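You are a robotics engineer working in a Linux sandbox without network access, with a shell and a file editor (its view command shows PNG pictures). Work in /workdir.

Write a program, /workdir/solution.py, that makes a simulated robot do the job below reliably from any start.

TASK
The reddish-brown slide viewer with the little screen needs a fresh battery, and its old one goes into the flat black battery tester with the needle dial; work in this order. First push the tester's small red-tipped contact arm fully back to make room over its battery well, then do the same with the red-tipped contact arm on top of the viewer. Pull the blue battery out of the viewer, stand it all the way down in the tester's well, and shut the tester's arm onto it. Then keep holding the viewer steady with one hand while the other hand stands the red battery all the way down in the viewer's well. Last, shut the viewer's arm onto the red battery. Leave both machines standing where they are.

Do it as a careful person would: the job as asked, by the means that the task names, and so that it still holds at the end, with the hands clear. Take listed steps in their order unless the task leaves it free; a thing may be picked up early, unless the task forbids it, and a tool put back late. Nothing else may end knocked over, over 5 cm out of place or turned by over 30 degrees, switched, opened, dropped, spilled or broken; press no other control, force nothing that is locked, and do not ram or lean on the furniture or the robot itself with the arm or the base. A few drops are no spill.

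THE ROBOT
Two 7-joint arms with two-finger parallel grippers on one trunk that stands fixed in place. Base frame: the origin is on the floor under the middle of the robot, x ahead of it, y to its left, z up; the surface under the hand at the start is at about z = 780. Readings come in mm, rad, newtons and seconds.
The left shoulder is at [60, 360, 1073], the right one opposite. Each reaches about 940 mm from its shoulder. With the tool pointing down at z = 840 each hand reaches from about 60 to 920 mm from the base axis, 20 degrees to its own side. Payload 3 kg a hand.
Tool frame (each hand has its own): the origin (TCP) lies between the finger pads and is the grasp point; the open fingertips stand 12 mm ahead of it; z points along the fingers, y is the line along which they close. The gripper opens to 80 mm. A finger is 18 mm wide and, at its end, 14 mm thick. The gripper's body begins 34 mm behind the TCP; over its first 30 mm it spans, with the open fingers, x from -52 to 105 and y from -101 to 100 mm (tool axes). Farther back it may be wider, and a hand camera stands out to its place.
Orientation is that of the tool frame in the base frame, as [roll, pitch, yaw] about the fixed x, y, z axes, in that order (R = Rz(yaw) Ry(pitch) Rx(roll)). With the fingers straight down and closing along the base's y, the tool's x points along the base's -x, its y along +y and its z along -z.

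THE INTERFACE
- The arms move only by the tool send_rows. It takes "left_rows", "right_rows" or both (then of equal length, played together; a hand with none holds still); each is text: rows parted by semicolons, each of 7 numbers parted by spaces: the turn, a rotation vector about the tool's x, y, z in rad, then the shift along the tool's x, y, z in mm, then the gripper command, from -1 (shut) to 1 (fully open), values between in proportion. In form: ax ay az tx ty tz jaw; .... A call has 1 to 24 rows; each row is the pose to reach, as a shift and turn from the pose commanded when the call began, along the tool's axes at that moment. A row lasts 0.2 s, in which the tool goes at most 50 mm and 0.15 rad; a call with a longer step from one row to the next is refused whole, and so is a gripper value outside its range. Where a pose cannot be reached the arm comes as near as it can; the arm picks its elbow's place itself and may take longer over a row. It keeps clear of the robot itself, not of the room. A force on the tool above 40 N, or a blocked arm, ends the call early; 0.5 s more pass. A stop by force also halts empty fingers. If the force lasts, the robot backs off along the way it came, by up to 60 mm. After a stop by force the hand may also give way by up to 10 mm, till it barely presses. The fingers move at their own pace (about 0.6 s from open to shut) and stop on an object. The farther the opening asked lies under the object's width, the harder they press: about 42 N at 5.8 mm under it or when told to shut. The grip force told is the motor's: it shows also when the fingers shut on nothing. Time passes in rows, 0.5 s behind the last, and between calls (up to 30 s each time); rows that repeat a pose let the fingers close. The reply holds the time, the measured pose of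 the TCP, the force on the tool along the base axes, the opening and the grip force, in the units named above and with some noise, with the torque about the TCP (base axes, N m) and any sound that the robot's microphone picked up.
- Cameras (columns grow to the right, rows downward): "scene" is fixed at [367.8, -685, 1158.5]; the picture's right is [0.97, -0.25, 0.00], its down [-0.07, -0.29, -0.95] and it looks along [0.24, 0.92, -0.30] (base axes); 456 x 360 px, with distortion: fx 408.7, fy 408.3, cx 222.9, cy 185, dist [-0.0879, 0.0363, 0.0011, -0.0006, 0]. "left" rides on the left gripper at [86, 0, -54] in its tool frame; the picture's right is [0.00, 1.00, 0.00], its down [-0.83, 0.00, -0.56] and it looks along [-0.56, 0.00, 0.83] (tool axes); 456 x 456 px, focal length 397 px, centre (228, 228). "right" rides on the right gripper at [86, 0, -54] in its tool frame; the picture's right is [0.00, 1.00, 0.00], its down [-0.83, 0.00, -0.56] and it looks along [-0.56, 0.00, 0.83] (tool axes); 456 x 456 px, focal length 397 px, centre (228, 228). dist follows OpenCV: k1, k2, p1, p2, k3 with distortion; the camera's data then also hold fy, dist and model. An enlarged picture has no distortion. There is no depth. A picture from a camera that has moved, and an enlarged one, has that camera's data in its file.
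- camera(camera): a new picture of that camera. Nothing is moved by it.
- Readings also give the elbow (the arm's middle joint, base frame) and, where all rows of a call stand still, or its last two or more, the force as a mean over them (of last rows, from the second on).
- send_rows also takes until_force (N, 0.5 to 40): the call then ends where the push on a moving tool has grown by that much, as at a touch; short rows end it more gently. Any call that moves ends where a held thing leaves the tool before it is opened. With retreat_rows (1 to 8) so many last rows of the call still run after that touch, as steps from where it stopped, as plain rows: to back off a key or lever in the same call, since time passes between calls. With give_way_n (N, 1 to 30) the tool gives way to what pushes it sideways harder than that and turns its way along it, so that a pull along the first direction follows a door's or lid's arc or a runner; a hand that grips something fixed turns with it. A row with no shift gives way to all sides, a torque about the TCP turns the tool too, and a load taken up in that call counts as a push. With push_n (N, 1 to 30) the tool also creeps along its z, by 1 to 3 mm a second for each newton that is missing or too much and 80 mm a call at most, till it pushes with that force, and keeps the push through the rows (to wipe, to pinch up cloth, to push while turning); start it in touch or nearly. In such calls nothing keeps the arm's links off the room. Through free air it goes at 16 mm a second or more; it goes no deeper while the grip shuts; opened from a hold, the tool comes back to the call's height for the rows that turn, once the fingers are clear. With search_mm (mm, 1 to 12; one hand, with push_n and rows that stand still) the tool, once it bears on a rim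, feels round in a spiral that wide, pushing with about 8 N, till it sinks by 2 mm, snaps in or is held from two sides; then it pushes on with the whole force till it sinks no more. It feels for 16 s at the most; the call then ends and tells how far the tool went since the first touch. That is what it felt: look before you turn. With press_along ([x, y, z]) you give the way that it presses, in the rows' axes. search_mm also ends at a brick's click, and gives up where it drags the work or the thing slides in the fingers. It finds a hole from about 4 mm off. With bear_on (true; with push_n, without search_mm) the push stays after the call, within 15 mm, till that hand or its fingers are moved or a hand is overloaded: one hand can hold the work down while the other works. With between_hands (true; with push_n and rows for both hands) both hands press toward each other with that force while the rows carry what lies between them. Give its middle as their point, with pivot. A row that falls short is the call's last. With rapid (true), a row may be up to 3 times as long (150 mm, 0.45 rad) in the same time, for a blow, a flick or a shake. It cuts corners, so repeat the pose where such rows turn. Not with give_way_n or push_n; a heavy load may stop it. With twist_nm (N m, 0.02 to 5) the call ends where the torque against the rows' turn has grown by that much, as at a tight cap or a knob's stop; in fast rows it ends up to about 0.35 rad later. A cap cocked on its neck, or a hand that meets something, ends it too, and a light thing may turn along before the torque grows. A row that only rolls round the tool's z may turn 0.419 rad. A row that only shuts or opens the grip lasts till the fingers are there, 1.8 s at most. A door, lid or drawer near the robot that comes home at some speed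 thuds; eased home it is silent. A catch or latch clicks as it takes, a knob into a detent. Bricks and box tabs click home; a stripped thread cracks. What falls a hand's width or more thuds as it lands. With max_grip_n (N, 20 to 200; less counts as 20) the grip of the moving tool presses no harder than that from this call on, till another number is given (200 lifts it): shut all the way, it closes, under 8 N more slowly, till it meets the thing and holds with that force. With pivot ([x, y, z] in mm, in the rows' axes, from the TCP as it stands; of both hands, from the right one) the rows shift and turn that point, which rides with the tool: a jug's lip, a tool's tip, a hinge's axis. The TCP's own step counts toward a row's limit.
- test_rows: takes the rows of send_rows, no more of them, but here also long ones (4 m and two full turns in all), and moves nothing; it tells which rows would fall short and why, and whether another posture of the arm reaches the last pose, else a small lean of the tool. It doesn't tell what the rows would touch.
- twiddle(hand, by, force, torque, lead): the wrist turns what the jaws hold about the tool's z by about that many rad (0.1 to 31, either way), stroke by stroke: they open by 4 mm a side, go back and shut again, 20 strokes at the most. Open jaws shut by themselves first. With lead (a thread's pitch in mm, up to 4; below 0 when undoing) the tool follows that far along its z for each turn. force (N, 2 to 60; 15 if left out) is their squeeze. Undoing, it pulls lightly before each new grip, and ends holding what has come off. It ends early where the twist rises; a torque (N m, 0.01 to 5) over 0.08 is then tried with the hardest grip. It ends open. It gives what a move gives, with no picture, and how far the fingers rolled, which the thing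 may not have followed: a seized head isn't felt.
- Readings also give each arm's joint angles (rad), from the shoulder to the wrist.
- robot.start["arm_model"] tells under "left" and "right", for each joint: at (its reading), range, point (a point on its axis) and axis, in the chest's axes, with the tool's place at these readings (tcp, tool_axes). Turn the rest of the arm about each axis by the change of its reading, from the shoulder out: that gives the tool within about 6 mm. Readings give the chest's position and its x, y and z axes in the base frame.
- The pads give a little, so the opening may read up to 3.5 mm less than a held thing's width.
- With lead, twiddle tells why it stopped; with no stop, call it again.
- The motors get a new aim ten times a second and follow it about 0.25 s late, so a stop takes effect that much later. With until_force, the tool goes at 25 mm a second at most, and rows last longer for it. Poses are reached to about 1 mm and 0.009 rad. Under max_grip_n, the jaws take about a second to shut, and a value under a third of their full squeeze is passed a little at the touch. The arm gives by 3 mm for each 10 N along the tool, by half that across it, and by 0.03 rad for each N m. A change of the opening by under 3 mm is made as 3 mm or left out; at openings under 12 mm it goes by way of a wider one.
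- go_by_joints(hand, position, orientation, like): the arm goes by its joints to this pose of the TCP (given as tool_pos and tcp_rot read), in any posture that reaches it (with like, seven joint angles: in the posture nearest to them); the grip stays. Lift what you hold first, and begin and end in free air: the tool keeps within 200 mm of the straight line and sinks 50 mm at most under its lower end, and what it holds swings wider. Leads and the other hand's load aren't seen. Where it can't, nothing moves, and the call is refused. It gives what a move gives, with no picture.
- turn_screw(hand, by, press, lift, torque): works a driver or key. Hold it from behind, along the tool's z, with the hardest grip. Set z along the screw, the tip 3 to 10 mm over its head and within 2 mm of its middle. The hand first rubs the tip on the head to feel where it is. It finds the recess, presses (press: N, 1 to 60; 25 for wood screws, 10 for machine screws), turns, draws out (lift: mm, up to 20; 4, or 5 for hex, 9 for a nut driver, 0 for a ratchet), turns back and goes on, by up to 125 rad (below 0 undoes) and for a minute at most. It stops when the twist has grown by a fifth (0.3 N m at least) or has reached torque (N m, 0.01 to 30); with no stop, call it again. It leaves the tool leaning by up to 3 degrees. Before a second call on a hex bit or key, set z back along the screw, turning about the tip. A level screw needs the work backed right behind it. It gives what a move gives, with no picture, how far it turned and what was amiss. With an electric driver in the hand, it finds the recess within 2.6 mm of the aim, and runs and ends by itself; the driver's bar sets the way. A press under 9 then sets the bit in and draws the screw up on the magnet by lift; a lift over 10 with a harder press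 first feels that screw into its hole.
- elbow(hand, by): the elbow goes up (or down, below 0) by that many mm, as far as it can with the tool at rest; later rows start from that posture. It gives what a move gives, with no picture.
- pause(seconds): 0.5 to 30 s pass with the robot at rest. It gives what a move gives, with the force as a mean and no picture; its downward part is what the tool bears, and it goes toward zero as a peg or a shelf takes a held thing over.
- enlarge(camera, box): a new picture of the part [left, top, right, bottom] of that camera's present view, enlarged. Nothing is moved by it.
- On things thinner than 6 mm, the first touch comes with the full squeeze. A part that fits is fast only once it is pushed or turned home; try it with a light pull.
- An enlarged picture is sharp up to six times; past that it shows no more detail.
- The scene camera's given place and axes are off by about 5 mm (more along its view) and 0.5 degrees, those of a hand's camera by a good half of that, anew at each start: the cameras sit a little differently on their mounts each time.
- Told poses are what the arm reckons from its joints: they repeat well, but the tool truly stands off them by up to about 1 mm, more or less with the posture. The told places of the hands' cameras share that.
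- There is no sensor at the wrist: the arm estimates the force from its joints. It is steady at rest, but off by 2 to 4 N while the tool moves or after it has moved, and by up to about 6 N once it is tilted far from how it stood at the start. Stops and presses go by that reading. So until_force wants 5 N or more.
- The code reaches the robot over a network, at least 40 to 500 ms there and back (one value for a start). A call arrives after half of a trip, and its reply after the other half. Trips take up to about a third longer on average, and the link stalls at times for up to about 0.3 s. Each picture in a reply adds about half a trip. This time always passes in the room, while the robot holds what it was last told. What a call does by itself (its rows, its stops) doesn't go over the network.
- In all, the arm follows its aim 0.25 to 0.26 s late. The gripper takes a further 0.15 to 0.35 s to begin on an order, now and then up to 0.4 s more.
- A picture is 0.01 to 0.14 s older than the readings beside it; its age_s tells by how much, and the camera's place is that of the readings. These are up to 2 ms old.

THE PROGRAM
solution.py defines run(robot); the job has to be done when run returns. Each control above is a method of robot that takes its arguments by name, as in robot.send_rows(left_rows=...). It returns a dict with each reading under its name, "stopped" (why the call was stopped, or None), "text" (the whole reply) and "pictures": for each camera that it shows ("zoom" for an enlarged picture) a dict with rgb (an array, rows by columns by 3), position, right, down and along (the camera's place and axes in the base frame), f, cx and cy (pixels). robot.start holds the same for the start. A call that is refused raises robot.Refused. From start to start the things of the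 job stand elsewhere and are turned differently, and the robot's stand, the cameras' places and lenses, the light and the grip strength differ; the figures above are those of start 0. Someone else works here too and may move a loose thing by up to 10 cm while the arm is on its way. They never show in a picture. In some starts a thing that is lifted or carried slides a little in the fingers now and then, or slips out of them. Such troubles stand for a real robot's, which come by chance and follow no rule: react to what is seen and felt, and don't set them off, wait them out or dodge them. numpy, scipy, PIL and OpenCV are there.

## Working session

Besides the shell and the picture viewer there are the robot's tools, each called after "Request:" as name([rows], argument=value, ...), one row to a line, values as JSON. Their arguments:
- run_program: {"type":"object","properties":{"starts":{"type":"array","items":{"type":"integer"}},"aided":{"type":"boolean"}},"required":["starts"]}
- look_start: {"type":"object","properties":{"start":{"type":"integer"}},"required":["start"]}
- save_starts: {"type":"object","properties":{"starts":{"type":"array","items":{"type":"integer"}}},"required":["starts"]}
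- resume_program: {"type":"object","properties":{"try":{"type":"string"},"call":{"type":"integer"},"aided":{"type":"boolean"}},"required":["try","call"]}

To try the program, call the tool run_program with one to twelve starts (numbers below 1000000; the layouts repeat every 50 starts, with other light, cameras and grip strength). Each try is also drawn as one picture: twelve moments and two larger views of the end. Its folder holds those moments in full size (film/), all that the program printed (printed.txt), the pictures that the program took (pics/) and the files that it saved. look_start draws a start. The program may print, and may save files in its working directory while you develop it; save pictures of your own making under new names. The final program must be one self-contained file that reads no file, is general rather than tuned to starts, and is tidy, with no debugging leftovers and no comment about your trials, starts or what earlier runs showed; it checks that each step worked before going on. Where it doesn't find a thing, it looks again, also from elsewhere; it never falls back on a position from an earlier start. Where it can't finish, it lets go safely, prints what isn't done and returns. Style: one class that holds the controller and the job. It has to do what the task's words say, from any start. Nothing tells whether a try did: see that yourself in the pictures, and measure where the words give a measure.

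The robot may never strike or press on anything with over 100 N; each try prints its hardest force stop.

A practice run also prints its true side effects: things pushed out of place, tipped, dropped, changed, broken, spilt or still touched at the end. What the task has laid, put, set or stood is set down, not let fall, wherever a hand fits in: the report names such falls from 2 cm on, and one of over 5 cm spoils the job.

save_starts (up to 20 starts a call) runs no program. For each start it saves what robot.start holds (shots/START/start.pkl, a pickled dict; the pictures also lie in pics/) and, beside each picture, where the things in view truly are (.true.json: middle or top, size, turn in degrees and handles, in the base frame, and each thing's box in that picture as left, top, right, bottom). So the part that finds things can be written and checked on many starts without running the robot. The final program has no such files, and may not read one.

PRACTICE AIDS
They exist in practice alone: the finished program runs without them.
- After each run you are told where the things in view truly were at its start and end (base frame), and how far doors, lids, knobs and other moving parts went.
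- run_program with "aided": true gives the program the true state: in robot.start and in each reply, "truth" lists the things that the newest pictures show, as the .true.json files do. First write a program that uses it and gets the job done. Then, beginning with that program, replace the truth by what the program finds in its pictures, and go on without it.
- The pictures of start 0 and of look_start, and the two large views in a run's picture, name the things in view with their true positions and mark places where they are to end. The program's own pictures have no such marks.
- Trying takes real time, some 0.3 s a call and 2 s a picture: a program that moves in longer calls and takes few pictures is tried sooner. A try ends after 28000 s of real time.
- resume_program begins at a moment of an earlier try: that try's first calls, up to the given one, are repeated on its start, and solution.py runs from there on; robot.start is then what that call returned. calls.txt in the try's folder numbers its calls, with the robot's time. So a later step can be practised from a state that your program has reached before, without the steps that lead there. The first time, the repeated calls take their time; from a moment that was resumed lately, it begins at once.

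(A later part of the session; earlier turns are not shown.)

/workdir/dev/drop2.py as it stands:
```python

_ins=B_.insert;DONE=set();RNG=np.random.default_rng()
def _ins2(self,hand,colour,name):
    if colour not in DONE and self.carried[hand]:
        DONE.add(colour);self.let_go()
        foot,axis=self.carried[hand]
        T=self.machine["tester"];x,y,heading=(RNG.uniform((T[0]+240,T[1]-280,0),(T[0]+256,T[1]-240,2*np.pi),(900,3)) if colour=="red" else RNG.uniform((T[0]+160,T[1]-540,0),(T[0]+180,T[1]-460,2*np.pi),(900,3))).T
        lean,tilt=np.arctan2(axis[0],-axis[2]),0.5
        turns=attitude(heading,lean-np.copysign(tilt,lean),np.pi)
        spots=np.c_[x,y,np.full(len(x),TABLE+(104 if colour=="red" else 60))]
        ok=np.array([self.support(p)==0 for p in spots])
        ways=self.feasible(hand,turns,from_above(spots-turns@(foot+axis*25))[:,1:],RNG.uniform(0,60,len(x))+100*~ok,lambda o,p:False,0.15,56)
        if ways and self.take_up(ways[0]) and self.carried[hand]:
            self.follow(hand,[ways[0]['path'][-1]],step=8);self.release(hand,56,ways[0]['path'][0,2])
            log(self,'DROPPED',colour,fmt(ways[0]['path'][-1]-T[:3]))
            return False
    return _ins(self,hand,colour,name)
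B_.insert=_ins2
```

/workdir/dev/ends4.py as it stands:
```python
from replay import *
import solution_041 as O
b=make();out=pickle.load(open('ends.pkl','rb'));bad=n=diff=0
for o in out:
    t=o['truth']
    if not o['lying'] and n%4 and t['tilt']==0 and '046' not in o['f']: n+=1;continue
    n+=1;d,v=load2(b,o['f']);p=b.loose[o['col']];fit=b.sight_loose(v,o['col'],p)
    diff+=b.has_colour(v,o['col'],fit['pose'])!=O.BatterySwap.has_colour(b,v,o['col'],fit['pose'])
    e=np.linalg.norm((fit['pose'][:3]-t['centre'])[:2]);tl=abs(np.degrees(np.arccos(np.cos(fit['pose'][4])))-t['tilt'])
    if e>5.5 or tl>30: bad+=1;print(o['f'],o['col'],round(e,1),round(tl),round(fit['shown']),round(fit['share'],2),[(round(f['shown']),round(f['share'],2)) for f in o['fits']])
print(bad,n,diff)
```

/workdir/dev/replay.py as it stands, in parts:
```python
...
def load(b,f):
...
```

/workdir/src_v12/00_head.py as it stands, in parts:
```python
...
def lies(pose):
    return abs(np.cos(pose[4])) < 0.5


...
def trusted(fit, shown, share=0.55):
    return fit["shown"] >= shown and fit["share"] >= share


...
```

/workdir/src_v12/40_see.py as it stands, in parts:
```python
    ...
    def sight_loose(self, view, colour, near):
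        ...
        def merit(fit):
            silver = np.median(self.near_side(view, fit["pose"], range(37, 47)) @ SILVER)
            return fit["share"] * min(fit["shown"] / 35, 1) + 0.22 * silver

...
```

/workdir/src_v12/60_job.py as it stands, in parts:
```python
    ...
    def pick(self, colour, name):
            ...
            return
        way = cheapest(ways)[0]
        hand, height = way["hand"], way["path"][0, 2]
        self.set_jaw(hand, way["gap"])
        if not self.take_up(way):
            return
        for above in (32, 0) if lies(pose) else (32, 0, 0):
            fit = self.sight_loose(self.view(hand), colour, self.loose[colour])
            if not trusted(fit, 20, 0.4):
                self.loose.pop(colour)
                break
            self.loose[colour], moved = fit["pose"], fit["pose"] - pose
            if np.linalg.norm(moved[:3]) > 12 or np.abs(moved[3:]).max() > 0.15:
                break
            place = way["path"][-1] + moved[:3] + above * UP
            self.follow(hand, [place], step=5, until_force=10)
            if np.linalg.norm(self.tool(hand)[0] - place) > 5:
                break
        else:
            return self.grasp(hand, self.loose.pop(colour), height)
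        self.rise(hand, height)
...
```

```bash
cd /workdir; ls runs | tail -12; for s in 744 703 708; do echo == $s; grep -nE "DROPPED|pick|sight_loose|seek_cell|grasp|STOP|LOST|measure_cl" runs/052_start$s/log.txt | sed -n 1,60p | cut -c1-230; done
```

```text
048_start738
048_start744
048_start749
049_start744
050_start744
051_start744
052_start703
052_start708
052_start727
052_start738
052_start744
052_start749
== 744
8:    8   20   5   = seek_cell #4 red -> fit(13 0.08 [562.2 82.4 833.0 6.074 1.571]) ERR 48.2 250.4 -17.0 tilt 90.0 TRUE 0
9:    8   25   6   = seek_cell #5 red -> fit(38 0.18 [498.9 -164.9 868.0 6.147 1.571]) ERR -15.1 3.1 18.0 tilt 90.0 TRUE 0
11:   15   31   8   = seek_cell #6 red -> fit(40 0.26 [498.3 -172.6 868.0 0.247 1.571]) ERR -15.7 -4.6 18.0 tilt 90.0 TRUE 0
13:   22   42  10   = seek_cell #7 red -> fit(39 0.26 [584.5 89.8 833.0 6.019 1.571]) ERR 70.5 257.8 -17.0 tilt 90.0 TRUE 0
15:   27   49  12   = seek_cell #8 red -> fit(57 0.76 [624.8 -189.6 805.2 0.000 0.000]) ERR 2.8 -0.6 0.2 tilt 0.0 TRUE 0
34:   69  105  34    STOP hold stopped in row 9 (left hand): the force on the tool changed by as much as was asked; the commanded pose now li short [-0.715 0.282 -5.116] F [0.1, -0.3, 0.6]
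44:   96  152  50    STOP hold stopped in row 10 (left hand): the force on the tool changed by as much as was asked; the commanded pose now l short [-0.438 0.494 -4.661] F [1.1, 1.6, -1.1]
53:  118  201  62    STOP hold stopped in row 10 (left hand): the force on the tool changed by as much as was asked; the commanded pose now l short [-0.336 0.430 -4.610] F [0.4, 1.0, 2.0]
56:  136  242  72   = grasp right [513.9 -165.5 849.9 0.000 0.000] 955.57 -> None w 24.5
59:  147  260  78  DROPPED blue [174.7 -488.6 79.9]
63:  147  262  79   = seek_cell #24 blue -> fit(0 0.00 0) 
66:  147  266  80   = seek_cell #25 blue -> fit(82 0.56 [739.8 -438.6 792.7 2.801 1.571]) ERR -13.2 4.4 -0.3 tilt 90.0 TRUE 90
70:  157  280  84   = seek_cell #26 blue -> fit(78 0.35 [567.5 171.6 833.9 4.703 1.571]) ERR -54.5 360.6 28.9 tilt 90.0 TRUE 0
74:  163  289  86   = seek_cell #27 blue -> fit(19 0.26 [412.4 -9.5 804.8 0.000 3.142]) ERR -209.6 179.5 -0.2 tilt 180.0 TRUE 0
78:  167  297  88   = seek_cell #28 blue -> fit(52 0.69 [751.9 -444.2 792.9 5.936 1.571]) ERR -1.1 -1.2 -0.1 tilt 90.0 TRUE 90
79:  167  297  88  > pick blue tester
80:  167  297  88   > measure_clutter [751.9 -444.2]
83:  183  321  94   = sight_loose #31 blue [751.9 -444.2 792.9 5.936 1.571] -> fit(82 0.71 [753.9 -443.8 792.6 5.938 1.571]) ERR 0.9 -0.8 -0.4 tilt 90.0 TRUE 90
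84:  186  327  96   = sight_loose #32 blue [753.9 -443.8 792.6 5.938 1.571] -> fit(82 0.81 [753.5 -444.2 792.4 5.931 1.571]) ERR 0.5 -1.2 -0.6 tilt 90.0 TRUE 90
85:  193  339  99   = grasp right [753.5 -444.2 792.4 5.931 1.571] 881.91 -> None w 24.5
88:  205  364 101    STOP set_down stopped in row 24 (right hand): the force on the tool changed by as much as was asked; the commanded pose now  short [0.072 -0.346 -6.323] F [0.5, 0.2, 0.8]
98:  212  377 108  > pick blue tester
99:  221  389 112   = sight_loose #36 blue [631.1 -63.4 793.0 -3.093 1.571] -> fit(68 0.54 [633.6 -55.1 792.7 -3.103 1.571]) ERR -1.4 0.9 -0.3 tilt 90.0 TRUE 90
100:  224  395 114   = sight_loose #37 blue [633.6 -55.1 792.7 -3.103 1.571] -> fit(82 0.34 [645.4 -54.8 792.8 0.022 1.571]) ERR 10.4 1.2 -0.2 tilt 90.0 TRUE 90
104:  226  401 116   = seek_cell #38 blue -> fit(66 0.24 [897.7 -61.7 804.8 0.000 3.142]) ERR 262.7 -5.7 11.8 tilt 180.0 TRUE 90
107:  226  406 117   = seek_cell #39 blue -> fit(58 0.32 [846.8 -482.7 805.2 0.000 3.142]) ERR 224.8 -293.7 0.2 tilt 180.0 TRUE 0
111:  235  417 120   = seek_cell #40 blue -> fit(76 0.49 [643.9 -52.1 793.1 0.016 1.571]) ERR 8.9 3.9 0.1 tilt 90.0 TRUE 90
115:  240  427 122   = seek_cell #41 blue -> fit(30 0.33 [644.0 -54.5 805.0 0.000 3.142]) ERR 9.0 1.5 12.0 tilt 180.0 TRUE 90
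119:  249  441 125   = seek_cell #42 blue -> fit(53 0.72 [636.5 -56.2 792.7 3.165 1.571]) ERR 1.5 -0.2 -0.3 tilt 90.0 TRUE 90
120:  249  441 125  > pick blue tester
121:  254  449 127   = sight_loose #43 blue [636.5 -56.2 792.7 3.165 1.571] -> fit(68 0.54 [633.9 -54.7 792.4 3.180 1.571]) ERR -1.1 1.3 -0.6 tilt 90.0 TRUE 90
122:  258  454 129   = sight_loose #44 blue [633.9 -54.7 792.4 3.180 1.571] -> fit(82 0.18 [632.7 -56.5 791.9 6.329 1.571]) ERR -2.3 -0.5 -1.1 tilt 90.0 TRUE 90
126:  260  459 131   = seek_cell #45 blue -> fit(69 0.17 [897.1 -63.5 804.8 0.000 3.142]) ERR 262.1 -7.5 11.8 tilt 180.0 TRUE 90
129:  260  464 132   = seek_cell #46 blue -> fit(50 0.58 [649.4 -55.9 792.8 0.036 1.571]) ERR 14.4 0.1 -0.2 tilt 90.0 TRUE 90
133:  267  471 134   = seek_cell #47 blue -> fit(78 0.12 [580.2 86.0 833.2 4.979 1.571]) ERR -54.8 142.0 40.2 tilt 90.0 TRUE 90
137:  275  484 137   = seek_cell #48 blue -> fit(81 0.15 [643.2 -55.1 804.8 0.000 3.142]) ERR 8.2 0.9 11.8 tilt 180.0 TRUE 90
141:  284  499 140   = seek_cell #49 blue -> fit(53 0.76 [636.5 -56.7 792.6 3.159 1.571]) ERR 1.5 -0.7 -0.4 tilt 90.0 TRUE 90
142:  284  499 140  > pick blue tester
143:  290  507 142   = sight_loose #50 blue [636.5 -56.7 792.6 3.159 1.571] -> fit(68 0.56 [634.0 -55.0 792.4 3.177 1.571]) ERR -1.0 1.0 -0.6 tilt 90.0 TRUE 90
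144:  294  513 144   = sight_loose #51 blue [634.0 -55.0 792.4 3.177 1.571] -> fit(82 0.29 [632.5 -56.2 791.9 6.312 1.571]) ERR -2.5 -0.2 -1.1 tilt 90.0 TRUE 90
148:  296  518 146   = seek_cell #52 blue -> fit(69 0.20 [897.5 -63.8 805.3 0.000 3.142]) ERR 262.5 -7.8 12.3 tilt 180.0 TRUE 90
151:  296  523 147   = seek_cell #53 blue -> fit(52 0.53 [649.4 -56.1 792.8 0.026 1.571]) ERR 14.4 -0.1 -0.2 tilt 90.0 TRUE 90
155:  303  530 149   = seek_cell #54 blue -> fit(15 0.00 [642.9 86.5 793.0 1.466 1.571]) ERR 7.9 142.5 0.0 tilt 90.0 TRUE 90
159:  311  543 152   = seek_cell #55 blue -> fit(45 0.22 [632.4 -54.3 805.1 0.000 3.142]) ERR -2.6 1.7 12.1 tilt 180.0 TRUE 90
163:  321  557 155   = seek_cell #56 blue -> fit(53 0.80 [636.9 -56.4 792.6 3.165 1.571]) ERR 1.9 -0.4 -0.4 tilt 90.0 TRUE 90
164:  321  557 155  > pick blue tester
165:  327  565 157   = sight_loose #57 blue [636.9 -56.4 792.6 3.165 1.571] -> fit(68 0.53 [633.7 -55.0 792.4 3.179 1.571]) ERR -1.3 1.0 -0.6 tilt 90.0 TRUE 90
166:  331  570 159   = sight_loose #58 blue [633.7 -55.0 792.4 3.179 1.571] -> fit(82 0.14 [645.4 -51.4 792.4 5.950 1.571]) ERR 10.4 4.6 -0.6 tilt 90.0 TRUE 90
170:  334  576 161   = seek_cell #59 blue -> fit(82 0.14 [646.5 -56.2 805.3 0.000 3.142]) ERR 11.5 -0.2 12.3 tilt 180.0 TRUE 90
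173:  334  580 162   = seek_cell #60 blue -> fit(52 0.57 [649.6 -55.9 792.7 0.032 1.571]) ERR 14.6 0.1 -0.3 tilt 90.0 TRUE 90
177:  340  588 164   = seek_cell #61 blue -> fit(32 0.31 [646.5 -57.4 805.0 0.000 0.000]) ERR 11.5 -1.4 12.0 tilt 0.0 TRUE 90
181:  348  601 167   = seek_cell #62 blue -> fit(82 0.24 [642.0 -54.7 804.5 0.000 3.142]) ERR 7.0 1.3 11.5 tilt 180.0 TRUE 90
185:  358  613 170   = seek_cell #63 blue -> fit(53 0.75 [636.9 -56.4 792.7 3.164 1.571]) ERR 1.9 -0.4 -0.3 tilt 90.0 TRUE 90
186:  358  613 170  > pick blue tester
187:  364  621 172   = sight_loose #64 blue [636.9 -56.4 792.7 3.164 1.571] -> fit(68 0.54 [633.8 -54.8 792.4 3.179 1.571]) ERR -1.2 1.2 -0.6 tilt 90.0 TRUE 90
188:  368  627 174   = sight_loose #65 blue [633.8 -54.8 792.4 3.179 1.571] -> fit(82 0.15 [629.9 -57.2 792.3 6.218 1.571]) ERR -5.1 -1.2 -0.7 tilt 90.0 TRUE 90
192:  371  632 176   = seek_cell #66 blue -> fit(82 0.15 [646.4 -55.9 805.4 0.000 3.142]) ERR 11.4 0.1 12.4 tilt 180.0 TRUE 90
195:  371  637 177   = seek_cell #67 blue -> fit(51 0.60 [649.6 -56.1 792.7 0.037 1.571]) ERR 14.6 -0.1 -0.3 tilt 90.0 TRUE 90
199:  377  646 179   = seek_cell #68 blue -> fit(0 0.00 0) 
203:  386  659 182   = seek_cell #69 blue -> fit(80 0.16 [645.4 -55.0 805.2 0.000 3.142]) ERR 10.4 1.0 12.2 tilt 180.0 TRUE 90
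== 703
6:    0   14   3   = seek_cell #3 red -> fit(67 0.88 [626.6 -25.2 805.4 0.000 0.000]) ERR 0.6 -2.2 0.4 tilt 0.0 TRUE 0
25:   49   74  25    STOP hold stopped in row 10 (left hand): the force on the tool changed by as much as was asked; the commanded pose now l short [-0.421 -0.071 -5.104] F [-3.5, 3.0, -0.4]
34:   80  131  39    STOP hold stopped in row 10 (right hand): the force on the tool changed by as much as was asked; the commanded pose now  short [-0.216 -0.565 -5.294] F [0.8, -0.8, 2.5]
37:   98  172  47   STOP swing stopped in row 4 (left hand): the force on the tool changed by as much as was asked; the commanded pose now li short [-0.972 -2.899 -0.425] F [1.0, 2.0, 1.0]
44:  118  207  59    STOP hold stopped in row 10 (left hand): the force on the tool changed by as much as was asked; the commanded pose now l short [-0.580 0.550 -5.157] F [-1.4, 3.0, 3.1]
47:  133  244  67   = grasp right [619.6 -177.4 849.8 0.000 0.000] 955.40 -> None w 24.8
50:  144  262  73  DROPPED blue [152.7 -470.6 79.4]
54:  144  265  74   = seek_cell #19 blue -> fit(0 0.00 0) 
57:  144  270  75   = seek_cell #20 blue -> fit(66 0.21 [850.4 -401.3 805.1 0.000 0.000]) ERR 50.4 28.7 0.1 tilt 0.0 TRUE 0
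61:  157  287  80   = seek_cell #21 blue -> fit(0 0.00 0) 
65:  163  296  82   = seek_cell #22 blue -> fit(78 0.19 [731.0 -311.2 805.2 0.000 3.142]) ERR 7.0 14.8 12.2 tilt 180.0 TRUE 90
69:  171  310  84   = seek_cell #23 blue -> fit(55 0.75 [724.8 -328.9 792.6 2.979 1.571]) ERR 0.8 -2.9 -0.4 tilt 90.0 TRUE 90
70:  171  310  84  > pick blue tester
71:  179  320  86   = sight_loose #24 blue [724.8 -328.9 792.6 2.979 1.571] -> fit(68 0.55 [724.9 -327.3 792.3 2.994 1.571]) ERR 0.9 -1.3 -0.7 tilt 90.0 TRUE 90
72:  183  325  88   = sight_loose #25 blue [724.9 -327.3 792.3 2.994 1.571] -> fit(68 0.38 [725.9 -327.4 792.2 2.993 1.571]) ERR 1.9 -1.4 -0.8 tilt 90.0 TRUE 90
76:  185  330  90   = seek_cell #26 blue -> fit(54 0.36 [567.0 505.1 793.1 4.694 1.571]) ERR -59.0 528.1 -11.9 tilt 90.0 TRUE 0
79:  185  336  91   = seek_cell #27 blue -> fit(75 0.18 [890.9 -353.2 805.0 0.000 3.142]) ERR 90.9 76.8 0.0 tilt 180.0 TRUE 0
83:  194  347  94   = seek_cell #28 blue -> fit(56 0.13 [712.8 505.2 805.3 0.000 3.142]) ERR 86.8 528.2 0.3 tilt 180.0 TRUE 0
87:  199  358  96   = seek_cell #29 blue -> fit(33 0.70 [723.6 -325.5 792.9 2.975 1.571]) ERR -0.4 0.5 -0.1 tilt 90.0 TRUE 90
88:  199  358  96  > pick blue tester
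89:  204  366  98   = sight_loose #30 blue [723.6 -325.5 792.9 2.975 1.571] -> fit(68 0.52 [724.8 -327.3 792.6 2.996 1.571]) ERR 0.8 -1.3 -0.4 tilt 90.0 TRUE 90
90:  208  372 100   = sight_loose #31 blue [724.8 -327.3 792.6 2.996 1.571] -> fit(68 0.37 [725.1 -327.4 792.4 2.997 1.571]) ERR 1.1 -1.4 -0.6 tilt 90.0 TRUE 90
94:  210  378 102   = seek_cell #32 blue -> fit(55 0.28 [523.0 505.2 793.3 4.700 1.571]) ERR -103.0 528.2 -11.7 tilt 90.0 TRUE 0
97:  210  384 103   = seek_cell #33 blue -> fit(75 0.19 [890.9 -353.2 805.0 0.000 3.142]) ERR 90.9 76.8 0.0 tilt 180.0 TRUE 0
101:  219  396 106   = seek_cell #34 blue -> fit(0 0.00 0) 
105:  225  407 108   = seek_cell #35 blue -> fit(0 0.00 0) 
109:  233  420 110   = seek_cell #36 blue -> fit(55 0.75 [724.7 -328.9 792.6 2.981 1.571]) ERR 0.7 -2.9 -0.4 tilt 90.0 TRUE 90
110:  233  420 110  > pick blue tester
111:  240  431 112   = sight_loose #37 blue [724.7 -328.9 792.6 2.981 1.571] -> fit(68 0.59 [724.8 -327.3 792.3 2.994 1.571]) ERR 0.8 -1.3 -0.7 tilt 90.0 TRUE 90
112:  244  437 114   = sight_loose #38 blue [724.8 -327.3 792.3 2.994 1.571] -> fit(68 0.35 [725.0 -327.0 792.2 2.991 1.571]) ERR 1.0 -1.0 -0.8 tilt 90.0 TRUE 90
116:  246  443 116   = seek_cell #39 blue -> fit(54 0.34 [566.9 505.1 793.1 4.692 1.571]) ERR -59.1 528.1 -11.9 tilt 90.0 TRUE 0
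119:  246  450 117   = seek_cell #40 blue -> fit(75 0.20 [891.6 -352.3 804.7 0.000 3.142]) ERR 91.6 77.7 -0.3 tilt 180.0 TRUE 0
123:  255  460 120   = seek_cell #41 blue -> fit(0 0.00 0) 
127:  260  468 122   = seek_cell #42 blue -> fit(72 0.17 [726.5 -322.9 804.7 0.000 3.142]) ERR 2.5 3.1 11.7 tilt 180.0 TRUE 90
131:  268  480 124   = seek_cell #43 blue -> fit(55 0.75 [724.6 -328.9 792.8 2.979 1.571]) ERR 0.6 -2.9 -0.2 tilt 90.0 TRUE 90
132:  268  480 124  > pick blue tester
133:  275  491 126   = sight_loose #44 blue [724.6 -328.9 792.8 2.979 1.571] -> fit(68 0.58 [725.1 -327.3 792.5 2.994 1.571]) ERR 1.1 -1.3 -0.5 tilt 90.0 TRUE 90
134:  279  496 128   = sight_loose #45 blue [725.1 -327.3 792.5 2.994 1.571] -> fit(68 0.38 [725.6 -327.1 792.1 2.993 1.571]) ERR 1.6 -1.1 -0.9 tilt 90.0 TRUE 90
138:  281  502 130   = seek_cell #46 blue -> fit(54 0.33 [567.0 505.0 793.1 4.693 1.571]) ERR -59.0 528.0 -11.9 tilt 90.0 TRUE 0
141:  281  507 131   = seek_cell #47 blue -> fit(76 0.24 [859.3 -402.9 792.8 6.050 1.571]) ERR 59.3 27.1 -12.2 tilt 90.0 TRUE 0
145:  289  517 134   = seek_cell #48 blue -> fit(0 0.00 0) 
149:  295  527 136   = seek_cell #49 blue -> fit(34 0.73 [723.7 -325.9 792.9 2.972 1.571]) ERR -0.3 0.1 -0.1 tilt 90.0 TRUE 90
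150:  295  527 136  > pick blue tester
151:  300  534 138   = sight_loose #50 blue [723.7 -325.9 792.9 2.972 1.571] -> fit(68 0.56 [724.8 -327.3 792.6 2.995 1.571]) ERR 0.8 -1.3 -0.4 tilt 90.0 TRUE 90
152:  304  541 140   = sight_loose #51 blue [724.8 -327.3 792.6 2.995 1.571] -> fit(68 0.35 [724.7 -327.1 792.5 2.997 1.571]) ERR 0.7 -1.1 -0.5 tilt 90.0 TRUE 90
156:  306  546 142   = seek_cell #52 blue -> fit(54 0.33 [566.4 505.0 793.3 4.691 1.571]) ERR -59.6 528.0 -11.7 tilt 90.0 TRUE 0
159:  306  552 143   = seek_cell #53 blue -> fit(75 0.20 [891.5 -351.1 804.9 0.000 3.142]) ERR 91.5 78.9 -0.1 tilt 180.0 TRUE 0
163:  316  562 146   = seek_cell #54 blue -> fit(63 0.22 [587.8 128.6 832.9 4.747 1.571]) ERR -38.2 151.6 27.9 tilt 90.0 TRUE 0
167:  321  571 148   = seek_cell #55 blue -> fit(42 0.24 [745.7 -332.0 804.8 0.000 0.000]) ERR 21.7 -6.0 11.8 tilt 0.0 TRUE 90
171:  329  584 150   = seek_cell #56 blue -> fit(55 0.74 [724.8 -328.8 792.6 2.973 1.571]) ERR 0.8 -2.8 -0.4 tilt 90.0 TRUE 90
172:  329  584 150  > pick blue tester
173:  337  594 152   = sight_loose #57 blue [724.8 -328.8 792.6 2.973 1.571] -> fit(68 0.56 [724.7 -327.1 792.3 2.995 1.571]) ERR 0.7 -1.1 -0.7 tilt 90.0 TRUE 90
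174:  340  599 154   = sight_loose #58 blue [724.7 -327.1 792.3 2.995 1.571] -> fit(68 0.38 [725.5 -327.3 792.1 2.996 1.571]) ERR 1.5 -1.3 -0.9 tilt 90.0 TRUE 90
178:  343  604 156   = seek_cell #59 blue -> fit(54 0.36 [566.6 505.1 793.0 4.695 1.571]) ERR -59.4 528.1 -12.0 tilt 90.0 TRUE 0
181:  343  610 157   = seek_cell #60 blue -> fit(75 0.18 [890.5 -362.5 805.1 0.000 3.142]) ERR 90.5 67.5 0.1 tilt 180.0 TRUE 0
185:  352  621 160   = seek_cell #61 blue -> fit(63 0.20 [584.8 125.6 833.1 4.688 1.571]) ERR -41.2 148.6 28.1 tilt 90.0 TRUE 0
189:  357  630 162   = seek_cell #62 blue -> fit(59 0.53 [737.1 -328.4 792.4 6.133 1.571]) ERR 13.1 -2.4 -0.6 tilt 90.0 TRUE 90
193:  366  643 164   = seek_cell #63 blue -> fit(55 0.74 [724.6 -328.8 792.7 2.983 1.571]) ERR 0.6 -2.8 -0.3 tilt 90.0 TRUE 90
194:  366  643 164  > pick blue tester
195:  374  653 166   = sight_loose #64 blue [724.6 -328.8 792.7 2.983 1.571] -> fit(68 0.59 [724.9 -327.3 792.4 2.993 1.571]) ERR 0.9 -1.3 -0.6 tilt 90.0 TRUE 90
== 708
6:    0   11   3   = seek_cell #3 red -> fit(49 0.61 [443.0 261.1 805.5 0.000 0.000]) ERR 1.0 -1.9 0.5 tilt 0.0 TRUE 0
7:    0   14   4   = seek_cell #4 red -> fit(2 0.69 [845.2 150.1 805.2 0.000 3.142]) ERR 176.2 170.1 -44.8 tilt 180.0 TRUE 0
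9:   12   25   6   = seek_cell #5 red -> fit(54 0.38 [388.3 -215.9 793.0 1.563 1.571]) ERR -280.7 -195.9 -57.0 tilt 90.0 TRUE 0
11:   18   36   8   = seek_cell #6 red -> fit(54 0.72 [439.3 265.1 805.2 0.000 0.000]) ERR -2.7 2.1 0.2 tilt 0.0 TRUE 0
30:   57   89  30    STOP hold stopped in row 10 (left hand): the force on the tool changed by as much as was asked; the commanded pose now l short [-0.605 -0.332 -4.755] F [1.3, -0.6, 2.5]
39:   85  135  46    STOP hold stopped in row 10 (left hand): the force on the tool changed by as much as was asked; the commanded pose now l short [-0.301 0.425 -4.814] F [0.8, -0.5, 4.4]
48:  106  185  59    STOP hold stopped in row 10 (left hand): the force on the tool changed by as much as was asked; the commanded pose now l short [-0.585 0.447 -4.548] F [2.9, 0.0, 4.7]
51:  121  220  69    STOP rise stopped in row 7 (right hand): the held thing left the tool; the commanded pose is now the measured one short [-0.276 -0.215 0.027] F [0.9, -1.1, -0.2]
52:  121  220  69    LOST right
53:  122  223  70   = grasp right [672.5 -18.4 849.9 0.000 0.000] 955.63 -> None w 0.0
61:  129  235  76    STOP hold stopped in row 10 (left hand): the force on the tool changed by as much as was asked; the commanded pose now l short [-0.223 0.181 -4.702] F [2.5, -0.5, 5.0]
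64:  139  258  84    STOP rise stopped in row 6 (right hand): the held thing left the tool; the commanded pose is now the measured one short [0.199 -0.097 27.5] F [1.5, -0.6, -0.4]
65:  139  258  84    LOST right
66:  140  260  85   = grasp right [672.5 -18.6 850.0 0.000 0.000] 955.37 -> None w 0.0
74:  148  273  91    STOP hold stopped in row 10 (left hand): the force on the tool changed by as much as was asked; the commanded pose now l short [-0.741 0.019 -4.695] F [2.4, -1.3, 4.3]
77:  158  295  99   = grasp right [672.5 -18.5 850.0 0.000 0.000] 955.46 -> None w 24.6
80:  168  315 105  DROPPED blue [158.6 -464.6 78.3]
84:  168  317 106   = seek_cell #28 blue -> fit(0 0.00 0) 
87:  168  322 107   = seek_cell #29 blue -> fit(79 0.31 [842.5 -363.2 793.9 0.485 1.571]) ERR 42.5 16.8 -11.1 tilt 90.0 TRUE 0
91:  182  342 112   = seek_cell #30 blue -> fit(28 0.05 [645.2 183.1 793.1 1.247 1.571]) ERR 203.2 -79.9 -11.9 tilt 90.0 TRUE 0
95:  185  350 114   = seek_cell #31 blue -> fit(77 0.58 [743.9 -274.2 792.6 5.882 1.571]) ERR 14.9 -8.2 -0.4 tilt 90.0 TRUE 90
99:  194  365 116   = seek_cell #32 blue -> fit(65 0.60 [740.4 -270.3 792.9 5.876 1.571]) ERR 11.4 -4.3 -0.1 tilt 90.0 TRUE 90
103:  200  375 118   = seek_cell #33 blue -> fit(31 0.34 [334.2 -32.1 793.0 0.457 1.571]) ERR -107.8 -295.1 -12.0 tilt 90.0 TRUE 0
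107:  204  384 120   = seek_cell #34 blue -> fit(59 0.80 [737.8 -269.3 792.8 5.876 1.571]) ERR 8.8 -3.3 -0.2 tilt 90.0 TRUE 90
108:  204  384 120  > pick blue tester
109:  204  384 120   > measure_clutter [737.8 -269.3]
112:  216  404 126   = sight_loose #37 blue [737.8 -269.3 792.8 5.876 1.571] -> fit(82 0.83 [728.0 -265.4 793.1 9.0 1.571]) ERR -1.0 0.6 0.1 tilt 90.0 TRUE 90
113:  217  406 127  > pick blue tester
114:  217  406 127   > measure_clutter [728.0 -265.4]
117:  227  424 133   = sight_loose #40 blue [728.0 -265.4 793.1 9.0 1.571] -> fit(63 0.81 [728.7 -266.2 793.1 9.0 1.571]) ERR -0.3 -0.2 0.1 tilt 90.0 TRUE 90
118:  230  430 135   = sight_loose #41 blue [728.7 -266.2 793.1 9.0 1.571] -> fit(66 0.86 [728.9 -265.9 793.0 9.0 1.571]) ERR -0.1 0.1 0.0 tilt 90.0 TRUE 90
119:  236  439 138   = grasp right [728.9 -265.9 793.0 9.0 1.571] 882.10 -> None w 24.6
125:  253  472 145    STOP lower stopped in row 14 (right hand): the force on the tool changed by as much as was asked; the commanded pose now  short [-0.529 0.484 -8.6] F [1.5, -1.4, 0.9]
135:  273  500 156    STOP hold stopped in row 9 (left hand): the force on the tool changed by as much as was asked; the commanded pose now li short [-0.790 0.290 -4.858] F [2.4, -1.5, 5.8]
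146:  295  544 168  > pick red viewer
148:  303  555 172   = sight_loose #49 red [439.3 265.1 805.2 0.000 0.000] -> fit(68 0.79 [440.9 263.4 805.3 0.000 0.000]) ERR -1.1 0.4 0.3 tilt 0.0 TRUE 0
149:  306  559 174   = sight_loose #50 red [440.9 263.4 805.3 0.000 0.000] -> fit(68 0.77 [440.8 263.4 805.4 0.000 0.000]) ERR -1.2 0.4 0.4 tilt 0.0 TRUE 0
150:  309  562 176   = sight_loose #51 red [440.8 263.4 805.4 0.000 0.000] -> fit(62 0.70 [440.9 263.8 805.5 0.000 0.000]) ERR -1.1 0.8 0.5 tilt 0.0 TRUE 0
151:  314  569 179   = grasp right [440.9 263.8 805.5 0.000 0.000] 910.67 -> None w 24.6
153:  323  584 184  DROPPED red [248.8 -257.6 123.0]
156:  323  587 185   = seek_cell #52 red -> fit(49 0.21 [551.0 261.8 845.1 0.000 3.142]) ERR -37.0 70.8 25.1 tilt 180.0 TRUE 0
158:  323  592 186   = seek_cell #53 red -> fit(50 0.09 [774.6 -6.101 805.0 0.000 0.000]) ERR 12.6 12.9 12.0 tilt 0.0 TRUE 90
161:  329  600 188   = seek_cell #54 red -> fit(28 0.52 [760.6 -18.2 793.1 3.825 1.571]) ERR -1.4 0.8 0.1 tilt 90.0 TRUE 90
164:  335  610 190   = seek_cell #55 red -> fit(69 0.56 [768.7 -11.2 792.6 0.655 1.571]) ERR 6.7 7.8 -0.4 tilt 90.0 TRUE 90
167:  341  619 192   = seek_cell #56 red -> fit(66 0.35 [393.2 -18.8 793.1 4.724 1.571]) ERR -194.8 -209.8 -26.9 tilt 90.0 TRUE 0
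170:  345  626 194   = seek_cell #57 red -> fit(50 0.24 [312.3 -284.1 805.0 0.000 0.000]) ERR -449.7 -265.1 12.0 tilt 0.0 TRUE 90
173:  349  632 196   = seek_cell #58 red -> fit(42 0.33 [589.4 192.9 832.6 0.010 1.571]) ERR 1.4 1.9 12.6 tilt 90.0 TRUE 0
176:  352  638 198   = seek_cell #59 red -> fit(34 0.50 [578.9 198.1 833.1 4.788 1.571]) ERR -9.1 7.1 13.1 tilt 90.0 TRUE 0
179:  356  646 200   = seek_cell #60 red -> fit(0 0.00 0) 
182:  360  653 202   = seek_cell #61 red -> fit(40 0.81 [761.4 -19.4 792.7 3.801 1.571]) ERR -0.6 -0.4 -0.3 tilt 90.0 TRUE 90
183:  360  653 202  > pick red viewer
184:  360  654 202   > measure_clutter [761.4 -19.4]
187:  378  680 210   = sight_loose #64 red [761.4 -19.4 792.7 3.801 1.571] -> fit(19 0.87 [760.8 -18.2 792.7 3.800 1.571]) ERR -1.2 0.8 -0.3 tilt 90.0 TRUE 90
190:  380  684 212   = seek_cell #65 red -> fit(40 0.22 [557.0 255.8 833.2 0.040 1.571]) ERR -31.0 64.8 13.2 tilt 90.0 TRUE 0
192:  380  689 213   = seek_cell #66 red -> fit(49 0.09 [770.8 -30.5 805.1 0.000 0.000]) ERR 8.8 -11.5 12.1 tilt 0.0 TRUE 90
195:  387  698 217   = seek_cell #67 red -> fit(37 0.42 [786.1 -174.1 792.5 0.649 1.571]) ERR 24.1 -155.1 -0.5 tilt 90.0 TRUE 90
198:  396  712 219   = seek_cell #68 red -> fit(69 0.53 [768.4 -10.8 792.7 0.656 1.571]) ERR 6.4 8.2 -0.3 tilt 90.0 TRUE 90
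201:  402  723 221   = seek_cell #69 red -> fit(67 0.34 [393.1 -17.6 793.1 4.688 1.571]) ERR -194.9 -208.6 -26.9 tilt 90.0 TRUE 0
204:  406  732 223   = seek_cell #70 red -> fit(34 0.26 [298.4 -64.4 792.9 3.946 1.571]) ERR -289.6 -255.4 -27.1 tilt 90.0 TRUE 0
207:  411  741 225   = seek_cell #71 red -> fit(41 0.34 [589.1 191.8 832.6 0.001 1.571]) ERR 1.1 0.8 12.6 tilt 90.0 TRUE 0
```

```bash
cd /workdir; export OMP_NUM_THREADS=1
python3 - <<'E'
p='src/60_job.py';s=open(p).read()
old='''            if not trusted(fit, 20, 0.4):
                self.loose.pop(colour)
                break
            self.loose[colour], moved = fit["pose"], fit["pose"] - pose
'''
new='''            end_on = lies(pose) and not above
            if trusted(fit, 15, 0.55 if end_on else 0.4):
                self.loose[colour] = fit["pose"]
            elif not end_on:
                self.loose.pop(colour)
                break
            moved = self.loose[colour] - pose
'''
assert old in s;open(p,'w').write(s.replace(old,new))
p='src/40_see.py';s=open(p).read()
old='''return fit["share"] * min(fit["shown"] / 35, 1) + 0.22 * silver'''
new='''return fit["share"] * (min(fit["shown"] / 35, 1) + 0.36 * silver)'''
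assert old in s;open(p,'w').write(s.replace(old,new))
E
./mk.sh; cd dev; time python3 ends4.py; sed -n 187,260p ../runs/052_start708/log.txt | grep -E "pick|sight_loose|grasp|STOP|LOST" | cut -c1-200;  grep -E "pick|sight_loose|grasp|STOP|LOST|DROP" ../runs/052_start708/log.txt | tail -42 | cut -c1-200
```

```text
0 556 0
  378  680 210   = sight_loose #64 red [761.4 -19.4 792.7 3.801 1.571] -> fit(19 0.87 [760.8 -18.2 792.7 3.800 1.571]) ERR -1.2 0.8 -0.3 tilt 90.0 TRUE 90
  424  764 231  > pick red viewer
  441  791 238   = sight_loose #77 red [761.2 -19.4 792.7 3.802 1.571] -> fit(16 0.87 [770.7 -10.0 792.7 6.932 1.571]) ERR 8.7 9.0 -0.3 tilt 90.0 TRUE 90
  491  893 259  > pick red viewer
  509  921 266   = sight_loose #90 red [761.2 -19.5 792.8 3.800 1.571] -> fit(24 0.77 [760.8 -18.3 792.7 3.804 1.571]) ERR -1.2 0.7 -0.3 tilt 90.0 TRUE 90
  512  926 268   = sight_loose #91 red [760.8 -18.3 792.7 3.804 1.571] -> fit(0 0.00 [760.8 -28.8 792.7 6.845 1.571]) ERR -1.2 -9.8 -0.3 tilt 90.0 TRUE 90
  303  555 172   = sight_loose #49 red [439.3 265.1 805.2 0.000 0.000] -> fit(68 0.79 [440.9 263.4 805.3 0.000 0.000]) ERR -1.1 0.4 0.3 tilt 0.0 TRUE 0
  306  559 174   = sight_loose #50 red [440.9 263.4 805.3 0.000 0.000] -> fit(68 0.77 [440.8 263.4 805.4 0.000 0.000]) ERR -1.2 0.4 0.4 tilt 0.0 TRUE 0
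  309  562 176   = sight_loose #51 red [440.8 263.4 805.4 0.000 0.000] -> fit(62 0.70 [440.9 263.8 805.5 0.000 0.000]) ERR -1.1 0.8 0.5 tilt 0.0 TRUE 0
  314  569 179   = grasp right [440.9 263.8 805.5 0.000 0.000] 910.67 -> None w 24.6
  323  584 184  DROPPED red [248.8 -257.6 123.0]
  360  653 202  > pick red viewer
  378  680 210   = sight_loose #64 red [761.4 -19.4 792.7 3.801 1.571] -> fit(19 0.87 [760.8 -18.2 792.7 3.800 1.571]) ERR -1.2 0.8 -0.3 tilt 90.0 TRUE 90
  424  764 231  > pick red viewer
  441  791 238   = sight_loose #77 red [761.2 -19.4 792.7 3.802 1.571] -> fit(16 0.87 [770.7 -10.0 792.7 6.932 1.571]) ERR 8.7 9.0 -0.3 tilt 90.0 TRUE 90
  491  893 259  > pick red viewer
  509  921 266   = sight_loose #90 red [761.2 -19.5 792.8 3.800 1.571] -> fit(24 0.77 [760.8 -18.3 792.7 3.804 1.571]) ERR -1.2 0.7 -0.3 tilt 90.0 TRUE 90
  512  926 268   = sight_loose #91 red [760.8 -18.3 792.7 3.804 1.571] -> fit(0 0.00 [760.8 -28.8 792.7 6.845 1.571]) ERR -1.2 -9.8 -0.3 tilt 90.0 TRUE 90
  562 1019 289  > pick red viewer
  580 1046 296   = sight_loose #104 red [761.3 -19.5 792.7 3.798 1.571] -> fit(21 0.84 [760.7 -18.2 792.7 3.799 1.571]) ERR -1.3 0.8 -0.3 tilt 90.0 TRUE 90
  583 1051 298   = sight_loose #105 red [760.7 -18.2 792.7 3.799 1.571] -> fit(0 0.00 [768.2 -24.2 792.7 7.0 1.571]) ERR 6.2 -5.2 -0.3 tilt 90.0 TRUE 90
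  633 1144 319  > pick red viewer
  654 1174 327   = sight_loose #118 red [761.2 -19.5 792.7 3.800 1.571] -> fit(57 0.83 [760.7 -17.9 792.5 3.811 1.571]) ERR -1.3 1.1 -0.5 tilt 90.0 TRUE 90
  657 1180 329   = sight_loose #119 red [760.7 -17.9 792.5 3.811 1.571] -> fit(47 0.87 [759.9 -17.1 792.6 3.778 1.571]) ERR -1.1 0.9 -0.4 tilt 90.0 TRUE 90
  663 1191 332    STOP rise stopped in row 6 (right hand): the held thing left the tool; the commanded pose is now the measured one short [-0.584 -0.301 22.1] F [0.9, 0.3, 1.2]
  664 1193 333    LOST right
  664 1193 333   = grasp right [759.9 -17.1 792.6 3.778 1.571] 881.65 -> None w 0.0
  715 1280 352  > pick red viewer
  735 1309 360   = sight_loose #132 red [762.8 -20.1 792.7 3.692 1.571] -> fit(28 0.81 [762.3 -18.7 792.7 3.691 1.571]) ERR -1.7 0.3 -0.3 tilt 90.0 TRUE 90
  739 1313 362   = sight_loose #133 red [762.3 -18.7 792.7 3.691 1.571] -> fit(0 0.00 [768.3 -17.2 792.7 6.832 1.571]) ERR 4.3 1.8 -0.3 tilt 90.0 TRUE 90
  791 1406 383  > pick red viewer
  810 1431 390   = sight_loose #146 red [762.9 -20.2 792.8 3.692 1.571] -> fit(25 0.83 [762.1 -18.4 792.7 3.693 1.571]) ERR -1.9 0.6 -0.3 tilt 90.0 TRUE 90
  814 1436 392   = sight_loose #147 red [762.1 -18.4 792.7 3.693 1.571] -> fit(0 0.00 [762.1 -25.9 792.7 6.834 1.571]) ERR -1.9 -6.9 -0.3 tilt 90.0 TRUE 90
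  860 1513 413  > pick red viewer
  877 1535 420   = sight_loose #160 red [763.1 -20.3 792.8 3.694 1.571] -> fit(25 0.83 [762.3 -19.0 792.7 3.694 1.571]) ERR -1.7 0.0 -0.3 tilt 90.0 TRUE 90
  881 1540 422   = sight_loose #161 red [762.3 -19.0 792.7 3.694 1.571] -> fit(0 0.00 [765.3 -23.5 792.7 6.836 1.571]) ERR 1.3 -4.5 -0.3 tilt 90.0 TRUE 90
  928 1620 443  > pick red viewer
  947 1648 451   = sight_loose #174 red [763.1 -20.5 792.7 3.692 1.571] -> fit(64 0.78 [762.5 -18.5 792.6 3.690 1.571]) ERR -1.5 0.5 -0.4 tilt 90.0 TRUE 90
  951 1652 453   = sight_loose #175 red [762.5 -18.5 792.6 3.690 1.571] -> fit(52 0.82 [762.1 -18.0 792.7 3.676 1.571]) ERR -1.9 1.0 -0.3 tilt 90.0 TRUE 90
  957 1661 456   = grasp right [762.1 -18.0 792.7 3.676 1.571] 881.74 -> None w 50.2
  968 1679 460    STOP set_down stopped in row 24 (right hand): the force on the tool changed by as much as was asked; the commanded pose now  short [-0.142 -0.327 -7.3] F [0.5, -0.7, 0.4]
  974 1689 467  > pick red viewer
  982 1699 471   = sight_loose #179 red [514.4 -28.3 793.0 -2.659 1.571] -> fit(63 0.91 [514.9 -31.0 792.4 -2.609 1.571]) ERR -1.1 -1.0 -0.6 tilt 90.0 TRUE 90
  985 1703 473   = sight_loose #180 red [514.9 -31.0 792.4 -2.609 1.571] -> fit(66 0.89 [515.0 -31.4 791.7 -2.612 1.571]) ERR -1.0 -1.4 -1.3 tilt 90.0 TRUE 90
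  991 1712 476   = grasp left [515.0 -31.4 791.7 -2.612 1.571] 882.00 -> None w 24.6
 1008 1744 483    STOP hold stopped in row 10 (right hand): the force on the tool changed by as much as was asked; the commanded pose now  short [-0.390 -0.053 -4.432] F [1.6, -1.0, 1.0]
 1018 1771 488    STOP lower stopped in row 15 (left hand): the force on the tool changed by as much as was asked; the commanded pose now l short [0.904 -0.409 -10.8] F [1.6, -0.2, 3.0]
 1041 1808 502    STOP hold stopped in row 10 (left hand): the force on the tool changed by as much as was asked; the commanded pose now l short [-0.409 0.618 -5.220] F [3.5, 0.1, 2.4]
real	0m58.104s
user	0m54.713s
sys	0m3.290s
```

```bash
cd /workdir; export OMP_NUM_THREADS=1
python3 - <<'E'
p='src/60_job.py';s=open(p).read()
old='''            end_on = lies(pose) and not above
            if trusted(fit, 15, 0.55 if end_on else 0.4):
                self.loose[colour] = fit["pose"]
            elif not end_on:
'''
new='''            end_on_or_hidden = lies(pose) and (not above or fit["shown"] < 20)
            if trusted(fit, 20, 0.55 if end_on_or_hidden else 0.4):
                self.loose[colour] = fit["pose"]
            elif not end_on_or_hidden:
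'''
assert old in s;open(p,'w').write(s.replace(old,new))
E
python3 - <<'E'
import pickle,glob,re
fs=sorted(glob.glob('/workdir/runs/052_start708/*.pkl'),key=lambda f:int(f.split('/')[-1].split('_')[0]))
last={}
for f in fs:
    d=pickle.load(open(f,'rb'))
    for t in d['truth']:
        if 'stamp' in t['name']:
            k=(tuple(t.get('centre',t.get('top',[]))),t.get('yaw'),t.get('tilt'))
            if last.get(t['name'])!=k: print(f.split('/')[-1],d['state']['time_s'],t['name'],k);last[t['name']]=k
E
./mk.sh dev/aid.py dev/drop2.py
```

```text
01_left_looks.pkl 0.0 rubber stamp ((875.0, -70.0, 819.0), -90.0, 0)
07_left_calibrate.pkl 23.6 stamp pad ((550.0, 600.0, 787.0), 90.0, 0)
52_left_looks.pkl 322.9 rubber stamp ((908.0, -72.0, 819.0), -126.0, 0)
```

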